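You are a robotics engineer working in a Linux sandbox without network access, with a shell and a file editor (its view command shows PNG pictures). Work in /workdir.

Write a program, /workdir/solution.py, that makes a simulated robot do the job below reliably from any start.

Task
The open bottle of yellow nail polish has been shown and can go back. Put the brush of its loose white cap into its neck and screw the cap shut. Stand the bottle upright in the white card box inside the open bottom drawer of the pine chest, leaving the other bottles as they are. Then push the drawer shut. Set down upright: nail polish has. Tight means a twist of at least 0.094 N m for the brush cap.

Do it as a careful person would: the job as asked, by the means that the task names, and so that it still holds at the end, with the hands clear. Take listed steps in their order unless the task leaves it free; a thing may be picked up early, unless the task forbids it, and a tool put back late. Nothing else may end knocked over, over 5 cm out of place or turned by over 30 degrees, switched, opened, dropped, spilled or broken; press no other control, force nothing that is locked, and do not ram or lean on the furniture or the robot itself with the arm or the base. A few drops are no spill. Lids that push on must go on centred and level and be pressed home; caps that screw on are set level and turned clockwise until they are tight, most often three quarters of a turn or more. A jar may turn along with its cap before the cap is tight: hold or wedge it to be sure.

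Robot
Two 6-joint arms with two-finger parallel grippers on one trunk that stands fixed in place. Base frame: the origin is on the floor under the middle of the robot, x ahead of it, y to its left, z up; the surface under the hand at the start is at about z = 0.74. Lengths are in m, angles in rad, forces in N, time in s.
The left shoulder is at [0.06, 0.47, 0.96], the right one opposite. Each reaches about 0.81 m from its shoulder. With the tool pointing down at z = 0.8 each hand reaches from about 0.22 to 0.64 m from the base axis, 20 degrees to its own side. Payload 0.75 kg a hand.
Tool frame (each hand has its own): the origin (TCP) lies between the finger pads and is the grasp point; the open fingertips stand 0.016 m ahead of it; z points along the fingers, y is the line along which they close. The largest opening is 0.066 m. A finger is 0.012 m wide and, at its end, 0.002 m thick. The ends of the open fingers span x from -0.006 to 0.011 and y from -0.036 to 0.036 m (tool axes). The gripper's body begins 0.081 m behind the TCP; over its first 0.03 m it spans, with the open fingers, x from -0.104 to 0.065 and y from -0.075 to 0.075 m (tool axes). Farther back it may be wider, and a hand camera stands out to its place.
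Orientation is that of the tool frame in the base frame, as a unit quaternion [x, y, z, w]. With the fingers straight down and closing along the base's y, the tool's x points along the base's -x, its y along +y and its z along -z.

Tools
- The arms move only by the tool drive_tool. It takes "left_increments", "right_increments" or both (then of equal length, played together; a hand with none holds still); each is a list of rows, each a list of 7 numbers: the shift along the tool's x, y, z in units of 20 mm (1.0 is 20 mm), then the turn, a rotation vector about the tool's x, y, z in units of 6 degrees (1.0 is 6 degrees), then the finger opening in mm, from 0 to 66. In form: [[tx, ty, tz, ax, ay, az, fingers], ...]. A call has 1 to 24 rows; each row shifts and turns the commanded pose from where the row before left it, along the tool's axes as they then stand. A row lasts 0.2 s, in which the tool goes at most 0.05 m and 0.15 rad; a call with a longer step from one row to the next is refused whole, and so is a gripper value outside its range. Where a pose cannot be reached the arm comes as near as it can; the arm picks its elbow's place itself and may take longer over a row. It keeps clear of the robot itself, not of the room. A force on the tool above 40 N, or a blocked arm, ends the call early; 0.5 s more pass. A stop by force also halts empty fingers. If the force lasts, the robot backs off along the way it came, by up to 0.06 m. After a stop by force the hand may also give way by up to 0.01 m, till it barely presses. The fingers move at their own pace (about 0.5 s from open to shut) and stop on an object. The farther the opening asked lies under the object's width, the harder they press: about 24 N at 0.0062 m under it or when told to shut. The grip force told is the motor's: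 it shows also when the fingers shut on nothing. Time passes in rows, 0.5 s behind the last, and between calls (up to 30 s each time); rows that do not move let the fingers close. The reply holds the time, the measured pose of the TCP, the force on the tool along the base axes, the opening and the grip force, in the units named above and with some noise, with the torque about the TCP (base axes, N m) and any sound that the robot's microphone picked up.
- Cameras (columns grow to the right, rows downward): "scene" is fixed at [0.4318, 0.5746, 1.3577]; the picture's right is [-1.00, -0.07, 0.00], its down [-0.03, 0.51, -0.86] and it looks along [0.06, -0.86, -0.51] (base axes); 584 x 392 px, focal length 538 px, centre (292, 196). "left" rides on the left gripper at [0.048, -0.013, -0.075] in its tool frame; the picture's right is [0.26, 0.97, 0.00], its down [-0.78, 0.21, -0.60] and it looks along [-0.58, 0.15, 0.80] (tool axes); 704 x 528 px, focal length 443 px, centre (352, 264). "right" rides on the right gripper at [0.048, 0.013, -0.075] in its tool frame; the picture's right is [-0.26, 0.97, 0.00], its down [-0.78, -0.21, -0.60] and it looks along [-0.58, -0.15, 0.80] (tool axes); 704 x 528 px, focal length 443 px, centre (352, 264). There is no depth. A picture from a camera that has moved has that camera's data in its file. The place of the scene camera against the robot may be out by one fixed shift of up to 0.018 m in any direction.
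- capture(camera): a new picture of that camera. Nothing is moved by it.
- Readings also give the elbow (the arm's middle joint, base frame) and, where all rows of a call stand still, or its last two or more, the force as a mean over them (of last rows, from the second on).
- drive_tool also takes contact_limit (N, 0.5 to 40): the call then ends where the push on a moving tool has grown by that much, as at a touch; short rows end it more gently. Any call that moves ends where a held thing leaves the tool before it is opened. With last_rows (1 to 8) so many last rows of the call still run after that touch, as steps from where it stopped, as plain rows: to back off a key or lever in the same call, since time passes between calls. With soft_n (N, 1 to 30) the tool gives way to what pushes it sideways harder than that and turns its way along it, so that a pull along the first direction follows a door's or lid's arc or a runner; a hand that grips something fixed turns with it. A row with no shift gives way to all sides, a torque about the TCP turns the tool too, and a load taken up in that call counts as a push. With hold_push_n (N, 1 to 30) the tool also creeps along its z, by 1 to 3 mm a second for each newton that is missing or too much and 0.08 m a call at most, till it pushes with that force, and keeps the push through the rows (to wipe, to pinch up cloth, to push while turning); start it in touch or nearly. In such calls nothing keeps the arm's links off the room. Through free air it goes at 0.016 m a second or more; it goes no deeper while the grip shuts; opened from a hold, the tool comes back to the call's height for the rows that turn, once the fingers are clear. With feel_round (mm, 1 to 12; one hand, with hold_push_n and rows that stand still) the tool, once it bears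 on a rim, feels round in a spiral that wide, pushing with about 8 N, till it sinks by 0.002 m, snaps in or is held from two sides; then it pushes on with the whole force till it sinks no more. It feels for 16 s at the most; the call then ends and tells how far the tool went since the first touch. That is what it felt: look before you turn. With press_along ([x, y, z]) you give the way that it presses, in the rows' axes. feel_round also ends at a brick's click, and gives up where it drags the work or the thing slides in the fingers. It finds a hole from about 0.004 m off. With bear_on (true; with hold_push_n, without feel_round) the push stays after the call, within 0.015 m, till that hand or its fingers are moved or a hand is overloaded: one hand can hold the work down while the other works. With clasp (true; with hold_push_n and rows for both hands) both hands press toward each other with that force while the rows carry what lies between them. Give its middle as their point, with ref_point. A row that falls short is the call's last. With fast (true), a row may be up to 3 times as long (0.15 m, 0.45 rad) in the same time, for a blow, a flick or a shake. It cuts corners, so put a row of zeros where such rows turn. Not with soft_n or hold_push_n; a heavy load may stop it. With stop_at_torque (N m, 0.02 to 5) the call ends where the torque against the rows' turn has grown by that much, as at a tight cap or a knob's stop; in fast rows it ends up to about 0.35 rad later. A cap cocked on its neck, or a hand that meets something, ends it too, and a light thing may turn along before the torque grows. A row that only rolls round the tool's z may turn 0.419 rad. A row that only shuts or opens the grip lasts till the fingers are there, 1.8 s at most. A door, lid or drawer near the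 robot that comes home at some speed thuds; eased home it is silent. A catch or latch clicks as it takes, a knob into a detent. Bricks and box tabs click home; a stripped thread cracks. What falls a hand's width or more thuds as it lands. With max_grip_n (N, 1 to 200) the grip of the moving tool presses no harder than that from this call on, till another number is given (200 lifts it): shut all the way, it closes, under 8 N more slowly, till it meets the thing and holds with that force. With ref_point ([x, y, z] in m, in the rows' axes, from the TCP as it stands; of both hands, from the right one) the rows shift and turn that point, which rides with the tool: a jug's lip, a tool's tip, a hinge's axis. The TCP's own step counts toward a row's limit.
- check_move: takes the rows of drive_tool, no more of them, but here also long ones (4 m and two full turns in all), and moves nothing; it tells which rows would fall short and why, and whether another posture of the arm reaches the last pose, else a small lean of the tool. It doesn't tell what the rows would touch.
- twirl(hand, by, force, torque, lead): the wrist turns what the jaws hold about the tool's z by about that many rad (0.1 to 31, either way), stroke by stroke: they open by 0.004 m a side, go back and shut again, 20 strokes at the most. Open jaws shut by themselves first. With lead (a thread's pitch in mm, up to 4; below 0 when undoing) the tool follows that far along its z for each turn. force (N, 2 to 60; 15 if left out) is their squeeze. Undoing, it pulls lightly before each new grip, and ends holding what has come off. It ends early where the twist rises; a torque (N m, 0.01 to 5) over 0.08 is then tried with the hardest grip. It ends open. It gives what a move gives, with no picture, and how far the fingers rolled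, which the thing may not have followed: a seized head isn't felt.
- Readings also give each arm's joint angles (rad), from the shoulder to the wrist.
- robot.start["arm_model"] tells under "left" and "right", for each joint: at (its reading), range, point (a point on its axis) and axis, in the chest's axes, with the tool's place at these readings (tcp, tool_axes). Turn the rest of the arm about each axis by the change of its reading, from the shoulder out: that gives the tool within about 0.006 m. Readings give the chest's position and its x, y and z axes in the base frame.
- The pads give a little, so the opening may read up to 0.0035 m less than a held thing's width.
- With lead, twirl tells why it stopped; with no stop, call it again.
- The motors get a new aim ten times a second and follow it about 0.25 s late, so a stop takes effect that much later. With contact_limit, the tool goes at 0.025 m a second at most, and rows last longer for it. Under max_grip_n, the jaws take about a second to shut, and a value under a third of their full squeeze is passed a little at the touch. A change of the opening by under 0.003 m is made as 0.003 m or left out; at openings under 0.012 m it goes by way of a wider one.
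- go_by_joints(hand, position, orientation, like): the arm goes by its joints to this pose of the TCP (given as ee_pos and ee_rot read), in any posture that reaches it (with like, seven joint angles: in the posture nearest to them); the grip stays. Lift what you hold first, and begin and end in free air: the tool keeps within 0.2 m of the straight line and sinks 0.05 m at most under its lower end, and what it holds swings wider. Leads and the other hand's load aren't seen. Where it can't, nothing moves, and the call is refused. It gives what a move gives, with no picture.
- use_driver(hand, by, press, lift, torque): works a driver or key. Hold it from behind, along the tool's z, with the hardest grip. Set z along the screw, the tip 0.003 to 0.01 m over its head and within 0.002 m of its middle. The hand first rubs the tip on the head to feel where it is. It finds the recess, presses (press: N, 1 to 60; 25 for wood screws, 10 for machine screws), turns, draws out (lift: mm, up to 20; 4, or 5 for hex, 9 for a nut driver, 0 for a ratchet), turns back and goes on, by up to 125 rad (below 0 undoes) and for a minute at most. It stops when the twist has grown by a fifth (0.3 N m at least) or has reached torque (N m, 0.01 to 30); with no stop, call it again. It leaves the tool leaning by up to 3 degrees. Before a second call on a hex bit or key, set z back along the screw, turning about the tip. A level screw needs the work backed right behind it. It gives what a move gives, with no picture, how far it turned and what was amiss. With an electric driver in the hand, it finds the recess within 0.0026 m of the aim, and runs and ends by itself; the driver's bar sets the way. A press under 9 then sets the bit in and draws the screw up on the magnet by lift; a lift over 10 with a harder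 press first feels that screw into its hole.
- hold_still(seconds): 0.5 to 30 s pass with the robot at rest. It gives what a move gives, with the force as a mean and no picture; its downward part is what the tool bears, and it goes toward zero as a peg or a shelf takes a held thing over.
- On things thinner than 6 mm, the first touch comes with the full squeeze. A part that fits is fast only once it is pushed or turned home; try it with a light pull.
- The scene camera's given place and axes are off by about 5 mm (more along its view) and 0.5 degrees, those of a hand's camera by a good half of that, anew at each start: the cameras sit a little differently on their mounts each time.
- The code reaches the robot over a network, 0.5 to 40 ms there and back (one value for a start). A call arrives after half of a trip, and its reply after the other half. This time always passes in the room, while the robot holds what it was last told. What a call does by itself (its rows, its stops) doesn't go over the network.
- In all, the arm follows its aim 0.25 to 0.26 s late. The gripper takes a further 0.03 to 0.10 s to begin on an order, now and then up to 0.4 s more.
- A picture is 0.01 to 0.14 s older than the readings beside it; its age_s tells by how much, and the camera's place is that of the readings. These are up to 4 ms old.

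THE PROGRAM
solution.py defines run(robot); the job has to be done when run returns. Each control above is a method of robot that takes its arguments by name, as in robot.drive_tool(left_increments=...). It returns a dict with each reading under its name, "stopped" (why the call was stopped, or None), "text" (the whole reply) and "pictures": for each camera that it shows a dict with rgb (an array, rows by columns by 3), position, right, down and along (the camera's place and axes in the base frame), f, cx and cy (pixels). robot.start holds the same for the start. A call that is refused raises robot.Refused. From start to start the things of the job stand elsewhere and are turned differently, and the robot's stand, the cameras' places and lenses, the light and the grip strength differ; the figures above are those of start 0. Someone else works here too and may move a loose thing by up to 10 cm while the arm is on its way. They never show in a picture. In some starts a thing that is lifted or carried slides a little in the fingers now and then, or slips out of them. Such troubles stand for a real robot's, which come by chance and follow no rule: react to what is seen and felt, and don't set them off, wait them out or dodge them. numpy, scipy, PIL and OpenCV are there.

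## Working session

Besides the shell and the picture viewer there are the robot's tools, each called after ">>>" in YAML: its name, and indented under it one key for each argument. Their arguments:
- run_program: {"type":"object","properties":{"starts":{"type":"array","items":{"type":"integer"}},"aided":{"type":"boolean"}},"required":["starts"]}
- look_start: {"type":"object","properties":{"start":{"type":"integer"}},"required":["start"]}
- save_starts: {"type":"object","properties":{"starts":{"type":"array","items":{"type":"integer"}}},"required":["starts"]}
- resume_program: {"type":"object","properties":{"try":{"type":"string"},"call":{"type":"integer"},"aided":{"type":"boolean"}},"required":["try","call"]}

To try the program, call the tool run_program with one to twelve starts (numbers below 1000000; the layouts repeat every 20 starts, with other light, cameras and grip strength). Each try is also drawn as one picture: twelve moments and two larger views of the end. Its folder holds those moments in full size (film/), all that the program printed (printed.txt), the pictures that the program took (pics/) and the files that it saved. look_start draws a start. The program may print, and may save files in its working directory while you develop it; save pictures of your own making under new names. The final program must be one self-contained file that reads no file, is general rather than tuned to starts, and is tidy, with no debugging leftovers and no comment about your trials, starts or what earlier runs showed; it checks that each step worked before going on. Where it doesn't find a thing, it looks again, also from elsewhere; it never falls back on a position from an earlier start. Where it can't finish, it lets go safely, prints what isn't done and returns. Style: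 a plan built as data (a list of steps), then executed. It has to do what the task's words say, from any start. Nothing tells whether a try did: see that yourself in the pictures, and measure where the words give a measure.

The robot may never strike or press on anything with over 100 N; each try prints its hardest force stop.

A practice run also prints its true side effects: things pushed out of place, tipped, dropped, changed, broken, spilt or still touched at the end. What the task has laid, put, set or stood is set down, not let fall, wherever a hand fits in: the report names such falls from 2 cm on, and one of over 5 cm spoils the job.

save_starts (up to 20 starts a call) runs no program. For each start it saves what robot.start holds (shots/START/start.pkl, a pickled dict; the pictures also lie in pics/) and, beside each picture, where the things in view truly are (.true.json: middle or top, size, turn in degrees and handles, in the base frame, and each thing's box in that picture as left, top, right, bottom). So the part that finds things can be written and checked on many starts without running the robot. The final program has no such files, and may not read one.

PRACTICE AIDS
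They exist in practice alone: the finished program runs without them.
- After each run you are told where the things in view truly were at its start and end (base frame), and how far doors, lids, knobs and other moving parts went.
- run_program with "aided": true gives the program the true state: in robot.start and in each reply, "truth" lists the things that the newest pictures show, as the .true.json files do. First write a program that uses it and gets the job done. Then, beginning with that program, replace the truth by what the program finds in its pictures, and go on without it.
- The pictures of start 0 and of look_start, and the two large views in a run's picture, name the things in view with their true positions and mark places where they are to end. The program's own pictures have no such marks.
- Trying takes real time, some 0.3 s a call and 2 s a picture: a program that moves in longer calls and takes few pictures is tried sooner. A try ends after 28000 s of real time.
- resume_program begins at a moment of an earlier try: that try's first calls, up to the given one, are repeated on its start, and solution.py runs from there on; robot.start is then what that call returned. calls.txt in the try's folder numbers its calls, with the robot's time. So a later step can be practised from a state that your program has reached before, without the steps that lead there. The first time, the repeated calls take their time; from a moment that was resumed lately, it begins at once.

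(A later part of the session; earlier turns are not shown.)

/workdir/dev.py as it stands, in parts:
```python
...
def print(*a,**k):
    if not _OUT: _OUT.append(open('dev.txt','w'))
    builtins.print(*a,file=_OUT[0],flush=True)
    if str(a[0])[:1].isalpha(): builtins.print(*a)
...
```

```bash
cd /workdir && cat ed.py off.py sh.py lg.sh chk.py x3.py; for r in 031_start124 031_start126 031_start138 027_start110; do echo $r; grep -n "^==\|^Could\|^SOUND\|^STOP\|^END" runs/$r/dev.txt | cut -c1-170; done
```

```text
import os;os.chdir('/workdir')
def sub(fn,a,b,end=None):
    s=open(fn).read()
    if end: i=s.index(a);a=s[i:s.index(end,i+1)]
    assert a in s,(fn,a)
    open(fn,'w').write(s.replace(a,b))
# offline helpers
import pickle,json,sys
for f in('p0_head.py','p1_vision.py','p2_things.py'): exec(open('/workdir/'+f).read())
np.set_printoptions(precision=2,suppress=True,linewidth=200)
def load(run,tags=(),screen=True):
    out=[]
    for e in pickle.load(open(f'/workdir/runs/{run}/log.pkl','rb')):
        if not tags or any(e['tag'].startswith(t) for t in tags):
            if isinstance(e['pic']['rgb'],bytes): e['pic']['rgb']=cv2.imdecode(np.frombuffer(e['pic']['rgb'],np.uint8),1)
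            v=View(e['pic']);v.camera=Pose(e['pos'],e['axes']);v.tag=e['tag'];v.truth=e['truth'];v.tool=Pose(e['tcp'],e['tool']);v.width=e['width'];v.e=e;v.raw=e['pic']['rgb'];v.run=run
            if screen:
                for c in finger_clouds(v.width): v.screen(place(v.tool,c))
            out.append(v)
    return out
def truth(T,name):
    o=[o for o in T or [] if o['name']==name and 'centre' in o and o['centre'][0]<450e-3 and abs(o['centre'][1])<0.3]
    return o[0] if o else None
def draw(view,ptsets,box=None,zoom=4,text=''):
    if box is None: allp=np.vstack(ptsets);box=np.r_[allp.min(0)-12,allp.max(0)+12].astype(int)
    x0,y0,x1,y1=box; x0=int(np.clip(x0,0,690));y0=int(np.clip(y0,0,510));x1=max(x1,x0+10);y1=max(y1,y0+10)
    im=cv2.resize(view.raw[y0:y1,x0:x1],None,fx=zoom,fy=zoom,interpolation=cv2.INTER_CUBIC if zoom>=1 else cv2.INTER_AREA).copy()
    for P,col in zip(ptsets,[(255,0,0),(0,255,0),(0,80,255),(255,0,255)]*9):
        for p in np.clip(P,-3000,3000): cv2.circle(im,(int(((p[0]-x0+.5)*zoom-.5)*8),int(((p[1]-y0+.5)*zoom-.5)*8)),6,col,-1,cv2.LINE_AA,3)
    cv2.putText(im,text,(2,12),0,0.45,(0,0,0),3);cv2.putText(im,text,(2,12),0,0.45,(255,255,0),1)
    return im
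def sheet(ims,fn='/workdir/v/a.png',W=1600):
    rows=[];cur=[];w=0
    for im in ims:
        if w+im.shape[1]>W and cur: rows.append(cur);cur=[];w=0
        cur.append(im);w+=im.shape[1]
    rows.append(cur)
    out=np.zeros((sum(max(i.shape[0] for i in r) for r in rows),max(W,max(i.shape[1] for i in ims)),3),np.uint8);y=0
    for r in rows:
        x=0
        for i in r: out[y:y+i.shape[0],x:x+i.shape[1]]=i;x+=i.shape[1]
        y+=max(i.shape[0] for i in r)
    cv2.imwrite(fn,out[...,::-1])
# sh.py run zoom box|all tag...
from off import *
run,zoom,box,*tags=sys.argv[1:];ims=[]
for r in run.split(','):
  for v in load(r):
    if tags and not any(v.tag.startswith(t) or v.tag.split('.')[1]==t for t in tags): continue
    F=v.e['fits'];keep={}
    for f in F:
        if f[0] not in keep or f[2]>keep[f[0]][2]: keep[f[0]]=f
    F=list(keep.values());P=[f[3] for f in F]
    b=(0,0,704,528) if box=='all' else (None if box=='fit' and P else eval(box) if box!='fit' else (0,0,704,528))
    ims.append(draw(v,P,b,float(zoom),v.tag[-12:]+' '+' '.join('%s %.2f'%(f[0][:3],f[2]) for f in F)))
sheet(ims)
#!/bin/bash
# lg.sh RUN from to : compact log
sed -n "/== $2 /,/== $3 /p" runs/$1/dev.txt | sed 's/skew.*F \[/F[/; s/  */ /g; s/\[ /[/g' | awk '/^== 3 /{skip=1} /^== [5-9] |^== 1[0-9]/{skip=0} !skip' | cut -c1-170
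# static check of the final build: undefined names, arities, unused names
import ast,builtins,inspect,re
src=''.join(open(f'/workdir/{f}').read() for f in('p0_head.py','p1_vision.py','p2_things.py','p3_arm.py','p4_skills.py','p5_steps.py'))
G={};exec(compile(src,'s','exec'),G);T=ast.parse(src)
import dis,types
def walk(c):
    for i in dis.get_instructions(c):
        if i.opname=='LOAD_GLOBAL' and i.argval not in G and not hasattr(builtins,i.argval): print('undefined',i.argval,'in',c.co_name)
    for k in c.co_consts:
        if isinstance(k,types.CodeType): walk(k)
walk(compile(src,'s','exec'))
M={n:f for c in('Arm','View','Chain') for n,f in vars(G[c]).items() if inspect.isfunction(f)}
for n in ast.walk(T):
    if isinstance(n,ast.Call) and not any(isinstance(a,ast.Starred) for a in n.args) and all(k.arg for k in n.keywords):
        f=None;extra=[]
        if isinstance(n.func,ast.Name) and inspect.isfunction(G.get(n.func.id)) and G[n.func.id].__module__ in(None,'builtins'): f=G[n.func.id]
        elif isinstance(n.func,ast.Attribute) and n.func.attr in M: f=M[n.func.attr];extra=[0]
        if f:
            try: inspect.signature(f).bind(*extra,*n.args,**{k.arg:0 for k in n.keywords})
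            except TypeError as e: print('arity',ast.unparse(n)[:90],e)
for name in [k for k in G if not k.startswith('__')]+list(M):
    if len(re.findall(r'\b%s\b'%name,src))<2 and name not in('run','__init__'): print('unused',name)
for l in src.split('\n'):
    if len(l)>140: print('long',l[:60])

def probe(job):
    arm=job.right; robot=arm.robot
    park(job.left)
    arm.fingers(44)
    arm.glide(Pose(np.array([235.,-60,880]),down(1.57)))
    arm.glide(Pose(np.array([235.,-60,805]),down(1.57)))
    def go(v,n):
        r=robot.drive_tool(right_increments=[[*(np.array(v)@arm.aim.axes/20).tolist(),0,0,0,44]]*n+[[0,0,0,0,0,0,44]]*2)
        arm.read(r)
        builtins.print([k for k in r if 'left' not in k][8:],[l for l in r['text'].split('\n') if 'short' in l or 'row' in l],arm.reading.at)
    go([0,0,0],1)
    go([-5,0,0],8)
    try: arm.swing(arm.q); builtins.print('swing ok',arm.reading.at)
    except Trouble as t: builtins.print(t)
    go([5,0,0],2)
    go([5,0,0],2)
    go([5,0,0],4)
    try: arm.swing(arm.q); builtins.print('swing ok',arm.reading.at)
    except Trouble as t: builtins.print(t)
PLAN=[wrapped(0,Step('probe',probe,always))]
031_start124
1:== 0 get the hands ready: call 0 t 0
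6:== 1 find the drawer: call 10 t 14.5
15:== 2 find a place in the card box: call 19 t 25.2
24:== 3 find the bottle and its cap: call 22 t 28.4
31:== 4 bring the bottle within reach: call 25 t 35.9
32:== 5 pick up the cap: call 25 t 35.9
43:== 6 put the brush into the neck: call 43 t 59.7
71:== 7 set the cap on the neck: call 67 t 90.9
87:== 8 make room around the bottle: call 82 t 108.3
88:== 9 screw the cap down: call 82 t 108.3
99:== 10 lift the bottle: call 102 t 143.2
104:STOP stopped in row 7 (right hand): the held thing left the tool; the commanded pose is now the measured one
105:Could not lift the bottle: stopped in row 7 (right hand): the held thing left the tool; the commanded pose is now the measured one
106:== 3 find the bottle and its cap: call 107 t 151.9
139:Could not find the bottle and its cap: the cap is not seen where it should be
140:== 3 find the bottle and its cap: call 134 t 198.8
171:== 4 bring the bottle within reach: call 158 t 240.5
172:== 5 pick up the cap: call 158 t 240.5
173:== 6 put the brush into the neck: call 158 t 240.5
174:== 7 set the cap on the neck: call 158 t 240.5
177:Could not set the cap on the neck: the cap is not seen where it should be
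178:== 3 find the bottle and its cap: call 165 t 255.2
208:== 4 bring the bottle within reach: call 187 t 290.0
209:== 5 pick up the cap: call 187 t 290.0
210:== 6 put the brush into the neck: call 187 t 290.0
211:== 7 set the cap on the neck: call 187 t 290.0
215:Could not set the cap on the neck: the bottle is not seen where it should be
216:== 3 find the bottle and its cap: call 194 t 305.0
251:== 4 bring the bottle within reach: call 216 t 340.2
252:== 5 pick up the cap: call 216 t 340.2
253:== 6 put the brush into the neck: call 216 t 340.2
254:== 7 set the cap on the neck: call 216 t 340.2
257:Could not set the cap on the neck: the cap is not seen where it should be
258:== 3 find the bottle and its cap: call 223 t 354.9
290:== 4 bring the bottle within reach: call 245 t 390.0
291:== 5 pick up the cap: call 245 t 390.0
292:== 6 put the brush into the neck: call 245 t 390.0
293:== 7 set the cap on the neck: call 245 t 390.0
297:Could not set the cap on the neck: the bottle is not seen where it should be
299:END call 256 t 410.9
031_start126
1:== 0 get the hands ready: call 0 t 0
6:== 1 find the drawer: call 10 t 14.5
16:== 2 find a place in the card box: call 19 t 24.9
24:== 3 find the bottle and its cap: call 22 t 28.1
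29:== 4 bring the bottle within reach: call 25 t 35.2
30:== 5 pick up the cap: call 25 t 35.2
41:== 6 put the brush into the neck: call 39 t 54.1
69:== 7 set the cap on the neck: call 64 t 85.7
123:Could not set the cap on the neck: the cap is not seen where it should be
124:== 3 find the bottle and its cap: call 130 t 162.9
136:== 4 bring the bottle within reach: call 141 t 180.4
137:== 5 pick up the cap: call 141 t 180.4
138:== 6 put the brush into the neck: call 141 t 180.4
139:== 7 set the cap on the neck: call 141 t 180.4
166:== 8 make room around the bottle: call 176 t 223.6
180:== 9 screw the cap down: call 195 t 258.9
195:== 10 lift the bottle: call 223 t 314.9
200:STOP stopped in row 9 (right hand): the held thing left the tool; the commanded pose is now the measured one
201:Could not lift the bottle: stopped in row 9 (right hand): the held thing left the tool; the commanded pose is now the measured one
202:== 3 find the bottle and its cap: call 228 t 324.2
229:Could not find the bottle and its cap: the cap is not seen where it should be
230:== 3 find the bottle and its cap: call 254 t 368.9
255:Could not find the bottle and its cap: the cap is not seen where it should be
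256:== 3 find the bottle and its cap: call 279 t 411.5
281:Could not find the bottle and its cap: the cap is not seen where it should be
282:== 3 find the bottle and its cap: call 304 t 453.9
305:Could not find the bottle and its cap: the cap is not seen where it should be
307:END call 334 t 506.4
031_start138
1:== 0 get the hands ready: call 0 t 0
6:== 1 find the drawer: call 10 t 13.0
16:== 2 find a place in the card box: call 19 t 23.9
29:== 3 find the bottle and its cap: call 22 t 27.1
35:== 4 bring the bottle within reach: call 25 t 34.0
36:== 5 pick up the cap: call 25 t 34.0
47:== 6 put the brush into the neck: call 45 t 60.9
85:== 7 set the cap on the neck: call 72 t 93.7
198:Could not set the cap on the neck: the cap does not settle on the thread
199:== 3 find the bottle and its cap: call 197 t 237.5
206:== 4 bring the bottle within reach: call 204 t 247.8
207:== 5 pick up the cap: call 204 t 247.8
208:== 6 put the brush into the neck: call 204 t 247.8
209:== 7 set the cap on the neck: call 204 t 247.8
238:== 8 make room around the bottle: call 235 t 284.1
239:== 9 screw the cap down: call 235 t 284.1
247:== 10 lift the bottle: call 248 t 310.2
256:== 11 hold the bottle with the left hand: call 257 t 330.1
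267:== 12 tighten the cap: call 272 t 353.9
299:== 13 take the bottle back: call 305 t 391.6
305:== 14 stand the bottle in the card box: call 319 t 410.7
309:STOP stopped in row 7 (right hand): the held thing left the tool; the commanded pose is now the measured one
310:SOUND heard: thud
311:Could not stand the bottle in the card box: stopped in row 7 (right hand): the held thing left the tool; the commanded pose is now the measured one
312:== 3 find the bottle and its cap: call 326 t 424.1
340:Could not find the bottle and its cap: the cap is not seen where it should be
341:== 3 find the bottle and its cap: call 351 t 466.5
367:Could not find the bottle and its cap: the cap is not seen where it should be
368:== 3 find the bottle and its cap: call 376 t 509.4
397:== 4 bring the bottle within reach: call 400 t 552.7
398:== 5 pick up the cap: call 400 t 552.7
401:STOP stopped in row 7 (left hand): the force on the tool passed its limit at 43 N (the readings are from after the stop); the commanded pose is now the measured one
402:Could not pick up the cap: stopped in row 7 (left hand): the force on the tool passed its limit at 43 N (the readings are from after the stop); the commanded pose is 
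403:== 3 find the bottle and its cap: call 406 t 562.8
430:Could not find the bottle and its cap: the cap is not seen where it should be
431:== 3 find the bottle and its cap: call 430 t 602.2
457:Could not find the bottle and its cap: the cap is not seen where it should be
459:END call 460 t 656.7
027_start110
1:== 0 get the hands ready: call 0 t 0
6:== 1 find the drawer: call 10 t 13.1
17:== 2 find a place in the card box: call 19 t 24.4
24:== 3 find the bottle and its cap: call 22 t 27.7
31:== 4 bring the bottle within reach: call 25 t 35.4
32:== 5 pick up the cap: call 25 t 35.4
43:== 6 put the brush into the neck: call 40 t 56.7
71:== 7 set the cap on the neck: call 67 t 93.7
99:== 8 make room around the bottle: call 91 t 123.5
113:== 9 screw the cap down: call 123 t 176.6
128:== 10 lift the bottle: call 151 t 237.6
133:STOP stopped in row 6 (right hand): the held thing left the tool; the commanded pose is now the measured one
134:Could not lift the bottle: stopped in row 6 (right hand): the held thing left the tool; the commanded pose is now the measured one
135:== 3 find the bottle and its cap: call 156 t 248.1
160:Could not find the bottle and its cap: the cap is not seen where it should be
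161:== 3 find the bottle and its cap: call 183 t 295.2
186:Could not find the bottle and its cap: the cap is not seen where it should be
187:== 3 find the bottle and its cap: call 208 t 338.9
211:Could not find the bottle and its cap: the cap is not seen where it should be
212:== 3 find the bottle and its cap: call 233 t 382.1
235:Could not find the bottle and its cap: the cap is not seen where it should be
237:END call 263 t 435.1
```

```bash
cd /workdir && mkdir -p old/v31 && cp p*.py dev.py old/v31/ && for r in 031_start105 031_start121 031_start127; do echo $r; sed -n '/== 16 /,/== 17 /p' runs/$r/dev.txt | grep -v settle | sed 's/  push//; s/  */ /g' | awk 'NR<14 || NR%8==0 {print} {a[NR]=$0} END{print "...";for(i=NR-22;i<=NR;i++)print a[i]}' | cut -c1-110; done; cat f5.py
```

```text
031_start105
== 16 push the drawer shut: call 254 t 372.3
 [ 373.8 -249. 1018.2] [14.4, 11.0, 1.5]
 [ 367.7 -253.7 1018.6] [1.4, -0.8, 0.9]
 [ 367.9 -253.5 1018.8] [-2.3, -3.0, -2.7]
 [ 406.1 -257.8 998.2] [10.1, 10.4, -6.5]
 [ 434.5 -258.6 881.5] [-0.7, -0.6, -4.7]
 [ 434.2 -259. 879.1] [0.8, 0.4, -6.7]
 [ 438.1 -259.2 878.2] [-8.1, -6.7, 7.2]
 [ 441.2 -258.7 879.1] [-8.8, -7.1, 6.3]
 [ 444.7 -259.1 879. ] [-8.4, -7.0, 6.7]
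 [ 447.4 -259.2 879.2] [-8.1, -6.3, 5.9]
 [ 451.2 -258.4 880. ] [-8.9, -8.0, 7.0]
 [ 454.4 -258.9 879.7] [-7.8, -7.2, 8.0]
 [ 460.1 -258.4 879. ] [-20.9, -9.9, 10.2]
 [ 486.5 -258.3 878.8] [-21.9, -10.0, 10.8]
 [ 511.3 -257.7 878.2] [-23.4, -8.6, 9.4]
 [ 537.7 -257.1 877.7] [-23.4, -8.8, 9.1]
 [ 563.9 -257. 877.3] [-24.6, -8.5, 11.0]
 [ 590. -256.8 877. ] [-26.0, -10.0, 10.1]
 [ 616.1 -256.6 876.7] [-26.7, -9.4, 9.9]
 [ 640.9 -256.4 876.2] [-27.1, -8.5, 10.2]
 [ 667.4 -256.1 876.1] [-27.1, -9.2, 10.5]
 [ 694.4 -256. 875.6] [-29.1, -10.1, 9.8]
 [ 712.8 -256.1 875.2] [-2.2, 1.3, -0.3]
STOP stopped in row 4 (right hand): the force on the tool passed its limit at 40 N (the readings are from afte
...
 [ 697.6 -256.1 875.5] [-29.5, -10.9, 11.2]
 [ 699.8 -256. 875.5] [-29.8, -9.9, 11.8]
 [ 703.3 -256.1 875.7] [-29.6, -10.9, 9.7]
 [ 707.2 -256. 875.4] [-30.8, -10.6, 8.6]
 [ 711.3 -256.1 875.7] [-30.1, -10.4, 10.9]
 [ 712.9 -256.1 875.2] [-7.1, -0.9, 0.6]
STOP stopped in row 4 (right hand): the force on the tool passed its limit at 40 N (the readings are from afte
 [ 712.8 -256.1 875.2] [-2.2, 1.3, -0.3]
 [ 706. -263.2 871.7] [19.7, 8.5, -10.9]
 [ 711.1 -266.6 876. ] [-18.9, -6.4, 7.2]
 [ 712.1 -265.7 876.6] [-19.2, -6.9, 6.1]
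 [ 712.6 -265.7 876.1] [-19.6, -7.3, 6.4]
 [ 712.9 -265.4 876. ] [-30.0, -10.6, 8.5]
 [ 713. -265.4 875.9] [-30.5, -8.7, 8.3]
 [ 712.9 -265. 875.6] [-5.3, -0.4, 1.4]
STOP stopped in row 4 (right hand): the force on the tool passed its limit at 40 N (the readings are from afte
 [ 712.9 -265. 875.6] [-2.4, 1.5, 0.0]
 [ 706.5 -264.3 871.5] [20.5, 8.2, -10.5]
 [ 711.1 -266.1 875.5] [-18.6, -7.6, 6.2]
 [ 712.9 -265. 876.1] [-27.6, -8.8, 8.9]
 [ 713. -264.6 875.7] [-5.6, -0.2, 0.2]
STOP stopped in row 3 (right hand): the force on the tool passed its limit at 40 N (the readings are from afte
== 17 take the hands away: call 360 t 520.9
031_start121
== 16 push the drawer shut: call 192 t 281.0
 [ 376.1 -304.3 1022.4] [13.2, 9.5, 3.5]
 [ 369. -309.3 1023.2] [-3.3, -2.3, -1.0]
 [ 368.8 -309.5 1023.1] [-7.4, -3.2, -3.1]
 [ 408.9 -310.8 1001. ] [11.0, 7.5, -6.1]
 [ 438. -312.4 876.8] [2.8, 3.4, -7.4]
 [ 438.6 -312.5 878.9] [0.6, 1.2, -8.3]
 [ 435.9 -315.3 877.3] [-5.0, -5.4, -4.7]
 [ 441.7 -313.1 878.6] [-8.2, -3.8, 3.9]
 [ 445.2 -312.3 879.3] [-9.6, -4.5, 7.2]
 [ 448.2 -312.9 879.3] [-9.7, -3.9, 6.1]
 [ 451.9 -312.7 879.6] [-9.3, -4.8, 7.0]
 [ 455. -312.7 879.6] [-9.2, -5.5, 6.6]
 [ 464. -312.6 878.7] [-8.6, -4.3, 6.5]
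 [ 487.6 -312. 877.3] [-22.2, -6.4, 8.6]
 [ 512.8 -311.1 876.5] [-21.6, -5.7, 8.9]
 [ 539.1 -310.4 875.8] [-22.4, -5.6, 9.2]
 [ 564.7 -309.7 874.9] [-23.5, -6.6, 9.3]
 [ 590.5 -308.9 874. ] [-24.0, -6.5, 8.7]
 [ 616.7 -308.2 873.5] [-24.1, -5.7, 9.3]
 [ 642.8 -307.6 872.1] [-25.8, -7.4, 9.5]
 [ 668.1 -307.2 871.1] [-27.5, -6.3, 9.0]
 [ 694.5 -306.7 871.1] [-28.6, -6.2, 8.9]
 [ 720.5 -306. 869.3] [-30.0, -7.0, 9.3]
 [ 721.1 -323.4 876. ] [-29.5, -6.8, 8.6]
== 17 take the hands away: call 299 t 430.6
...
 [ 701. -306.4 870.6] [-27.1, -4.7, 9.9]
 [ 704. -306.3 870.6] [-28.4, -5.4, 9.9]
 [ 707.7 -306.5 870.5] [-29.3, -6.7, 8.8]
 [ 710.9 -306.6 870.3] [-28.7, -6.2, 8.7]
 [ 713.9 -306.5 870.2] [-28.2, -6.2, 9.9]
 [ 716.9 -306.2 869.6] [-29.0, -7.0, 9.9]
 [ 720.5 -306. 869.3] [-30.0, -7.0, 9.3]
 [ 720.7 -306.9 869. ] [-8.1, -1.2, 3.7]
STOP stopped in row 4 (right hand): the force on the tool passed its limit at 52 N (the readings are from afte
 [ 720.6 -306.8 868.5] [-11.1, -3.9, 1.1]
 [ 715.7 -321. 872.8] [19.9, 5.3, -10.1]
 [ 719.8 -324. 876.5] [-18.1, -4.0, 6.6]
 [ 720.6 -323.6 876.3] [-19.8, -4.1, 6.2]
 [ 720.8 -323.5 876.2] [-19.3, -4.3, 5.9]
 [ 721.1 -323.4 876. ] [-29.5, -6.8, 8.6]
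 [ 721.3 -323.4 875.6] [-9.0, -0.8, 1.2]
STOP stopped in row 4 (right hand): the force on the tool passed its limit at 40 N (the readings are from afte
 [ 721.1 -323.2 875.6] [-14.3, -3.4, 3.2]
 [ 716.9 -322.3 873.6] [20.1, 4.7, -9.9]
 [ 720.2 -323.2 876.2] [-18.4, -5.7, 6.8]
 [ 721.4 -322.7 875.5] [-9.5, -0.6, 2.2]
STOP stopped in row 4 (right hand): the force on the tool passed its limit at 40 N (the readings are from afte
== 17 take the hands away: call 299 t 430.6
031_start127
== 16 push the drawer shut: call 216 t 313.5
 [ 373.5 -298.1 1016.3] [13.3, 7.8, 2.2]
 [ 366. -303.4 1017.7] [3.2, 1.1, 1.4]
 [ 366.1 -303.4 1017.7] [-1.1, -0.7, -0.7]
 [ 404.1 -307.2 1001. ] [11.1, 7.8, -6.3]
 [ 433.1 -307.5 883.8] [0.2, -1.3, -2.5]
 [ 433.2 -308.7 880. ] [-0.6, -0.2, -7.1]
 [ 437.3 -307.6 879.2] [-7.7, -5.5, 7.1]
 [ 440.1 -307.8 879.8] [-8.3, -4.3, 5.7]
 [ 443.4 -307.3 880.5] [-8.6, -5.7, 6.3]
 [ 446.9 -308. 880.2] [-6.7, -3.9, 6.0]
 [ 450.2 -308.2 880.4] [-8.4, -4.5, 7.3]
 [ 453.3 -307.2 880.3] [-8.6, -5.7, 7.2]
 [ 460. -308.5 880.1] [-20.6, -7.6, 10.3]
 [ 485.6 -308.1 879.4] [-21.4, -6.5, 9.8]
 [ 512.2 -308.1 879.3] [-21.6, -7.9, 10.1]
 [ 537.8 -307.4 877.1] [-22.4, -5.5, 10.6]
 [ 563.7 -307.4 876.4] [-23.0, -5.9, 9.9]
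 [ 589.1 -306.6 874.4] [-23.2, -6.7, 10.1]
 [ 614.3 -306.2 872.7] [-22.5, -4.9, 9.1]
 [ 640.7 -305.8 871.3] [-24.2, -5.0, 9.6]
 [ 667.1 -306. 870.2] [-25.2, -5.2, 9.3]
 [ 692.3 -306. 868.5] [-26.5, -5.2, 10.0]
Could not push the drawer shut: the right hand does not follow
 [ 711.5 -307.5 864. ] [5.6, 2.3, 2.9]
...
 [ 692.3 -306. 868.5] [-26.5, -5.2, 10.0]
 [ 696.1 -305.7 868.4] [-26.0, -5.0, 9.6]
 [ 698.6 -305.8 868.1] [-27.4, -5.5, 9.8]
 [ 702.5 -305.8 868.1] [-26.9, -4.0, 9.7]
 [ 705.2 -305.8 867.9] [-26.2, -4.5, 9.2]
 [ 709. -305.7 868. ] [-26.2, -5.5, 10.6]
 [ 711.8 -305.7 867.4] [-31.8, -5.7, 9.8]
 [ 707.2 -311.4 860.1] [17.6, 7.0, -9.7]
Could not push the drawer shut: the right hand does not follow
 [ 706.9 -311.5 860. ] [17.3, 7.4, -9.7]
== 16 push the drawer shut: call 311 t 449.0
 [ 706.7 -311.2 859.5] [-2.4, -0.1, 4.2]
 [ 707.4 -311.1 859.8] [-12.1, -4.4, 2.4]
 [ 710.3 -309.8 863.6] [-14.0, -5.5, 3.3]
 [ 711.8 -307.7 864.3] [-2.6, 0.1, 1.9]
STOP stopped in row 4 (right hand): the force on the tool passed its limit at 40 N (the readings are from afte
 [ 711.5 -307.5 864. ] [5.6, 2.3, 2.9]
 [ 703.1 -307.1 864. ] [18.6, 5.5, -11.4]
 [ 708.8 -307.7 868.5] [-16.9, -5.2, 5.7]
 [ 710.7 -307.1 868.3] [-16.6, -4.7, 6.1]
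 [ 712.2 -306.6 867.8] [-6.8, 0.7, 1.2]
STOP stopped in row 4 (right hand): the force on the tool passed its limit at 40 N (the readings are from afte
== 17 take the hands away: call 320 t 460.6
from off import *
import time
from multiprocessing import Pool
def one(a):
    run,tags=a;out=[]
    L=pickle.load(open(f'runs/{run}/log.pkl','rb'))
    front=[Pose(*x[1]) for e in L for x in e['fits'] if x[0]=='front' and x[2]>.8][-1]
    for v in load(run,['find_things'])[tags]:
        t=time.time();r=[f(v,front) for f in(find_cap,find_bottle,find_fallen_cap,find_fallen_bottle)]
        B=truth(v.truth,'nail polish bottle')
        out.append('%s %s %s %.1fs '%(run[4:],v.tag[12:],v.e['hand'][0],time.time()-t)+' | '.join('%.2f %s'%(f.score,f.pose.at[:2].astype(int) if f.score>.55 else '') for f in r)+(' h%.0f'%np.degrees(heading(r[3].pose.axes[:,2])) if r[3].score>.55 else '')+' T %s'%((np.array(B['centre'])*1000).astype(int) if B else ''))
    return out
jobs=[('027_start110',slice(0,7)),('031_start124',slice(0,7)),('031_start126',slice(0,8)),('031_start138',slice(0,9)),('031_start120',slice(0,2)),('031_start121',slice(0,2)),('031_start134',slice(0,2)),('031_start137',slice(0,2))]
if __name__=='__main__':
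    for o in Pool(4).map(one,jobs): print('\n'.join(o))
```

```bash
cd /workdir && cat > f6.py <<'E'
import re,glob,numpy as np
for f in sorted(glob.glob('runs/*/dev.txt')):
    P=[]
    for l in open(f):
        if l.startswith('  push'):
            P.append([float(x) for x in re.findall(r'-?\d+\.?\d*',l)])
    if len(P)>60:
        P=np.array(P);n=np.linalg.norm(P[:,3:],axis=1);e=P[:,0].max()
        g=lambda a,b:np.median(P[(P[:,0]>e-a)&(P[:,0]<e-b),3])
        print(f[5:18],'end %.0f y %.0f'%(e,P[30,1]),'free %.1f start %.1f mid %.1f late %.1f'%(g(275,258),g(240,200),g(150,100),g(30,5)),'norm %.1f'%np.median(n[(P[:,0]>e-30)&(P[:,0]<e-5)]))
E
python f6.py; cat runs/031_start105/calls.txt | tail -3; ls runs/031_start105 | head -40
```

```text
022_start111/ end 706 y -304 free -6.3 start -23.1 mid -25.0 late -28.2 norm 30.2
024_start103/ end 668 y -307 free -7.3 start -19.7 mid -21.9 late -24.4 norm 26.5
024_start115/ end 720 y -310 free -9.4 start -22.1 mid -24.6 late -28.9 norm 30.2
024_start2/de end 656 y -253 free -5.9 start -19.3 mid -21.5 late -25.5 norm 28.9
027_start108/ end 716 y -314 free -8.2 start -21.1 mid -23.5 late -27.7 norm 29.5
027_start113/ end 715 y -359 free -8.2 start -20.8 mid -23.0 late -26.1 norm 28.1
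027_start116/ end 662 y -307 free -5.5 start -19.6 mid -21.9 late -25.1 norm 28.1
031_start105/ end 713 y -258 free -8.2 start -22.4 mid -25.2 late -29.0 norm 32.4
031_start109/ end 710 y -305 free -8.9 start -21.3 mid -23.4 late -27.1 norm 29.4
031_start120/ end 710 y -305 free -7.6 start -23.0 mid -24.9 late -28.6 norm 30.7
031_start121/ end 721 y -311 free -9.3 start -21.8 mid -24.2 late -28.2 norm 30.5
031_start127/ end 712 y -308 free -8.4 start -21.1 mid -23.1 late -26.2 norm 28.2
031_start132/ end 719 y -312 free -9.4 start -21.9 mid -24.7 late -28.5 norm 29.7
031_start134/ end 723 y -316 free -8.1 start -20.9 mid -23.2 late -26.5 norm 27.5
031_start137/ end 718 y -311 free -8.3 start -21.4 mid -24.4 late -27.2 norm 28.4
364 527.3 s drive_tool
365 530.8 s go_by_joints
366 532.3 s drive_tool
calls.txt
dev.txt
film
film.png
job0.pkl
job10.pkl
job101.pkl
job127.pkl
job129.pkl
job158.pkl
job166.pkl
job181.pkl
job19.pkl
job215.pkl
job22.pkl
job228.pkl
job25.pkl
job250.pkl
job254.pkl
job360.pkl
job48.pkl
job77.pkl
log.pkl
pics
printed.txt
solution.py
```

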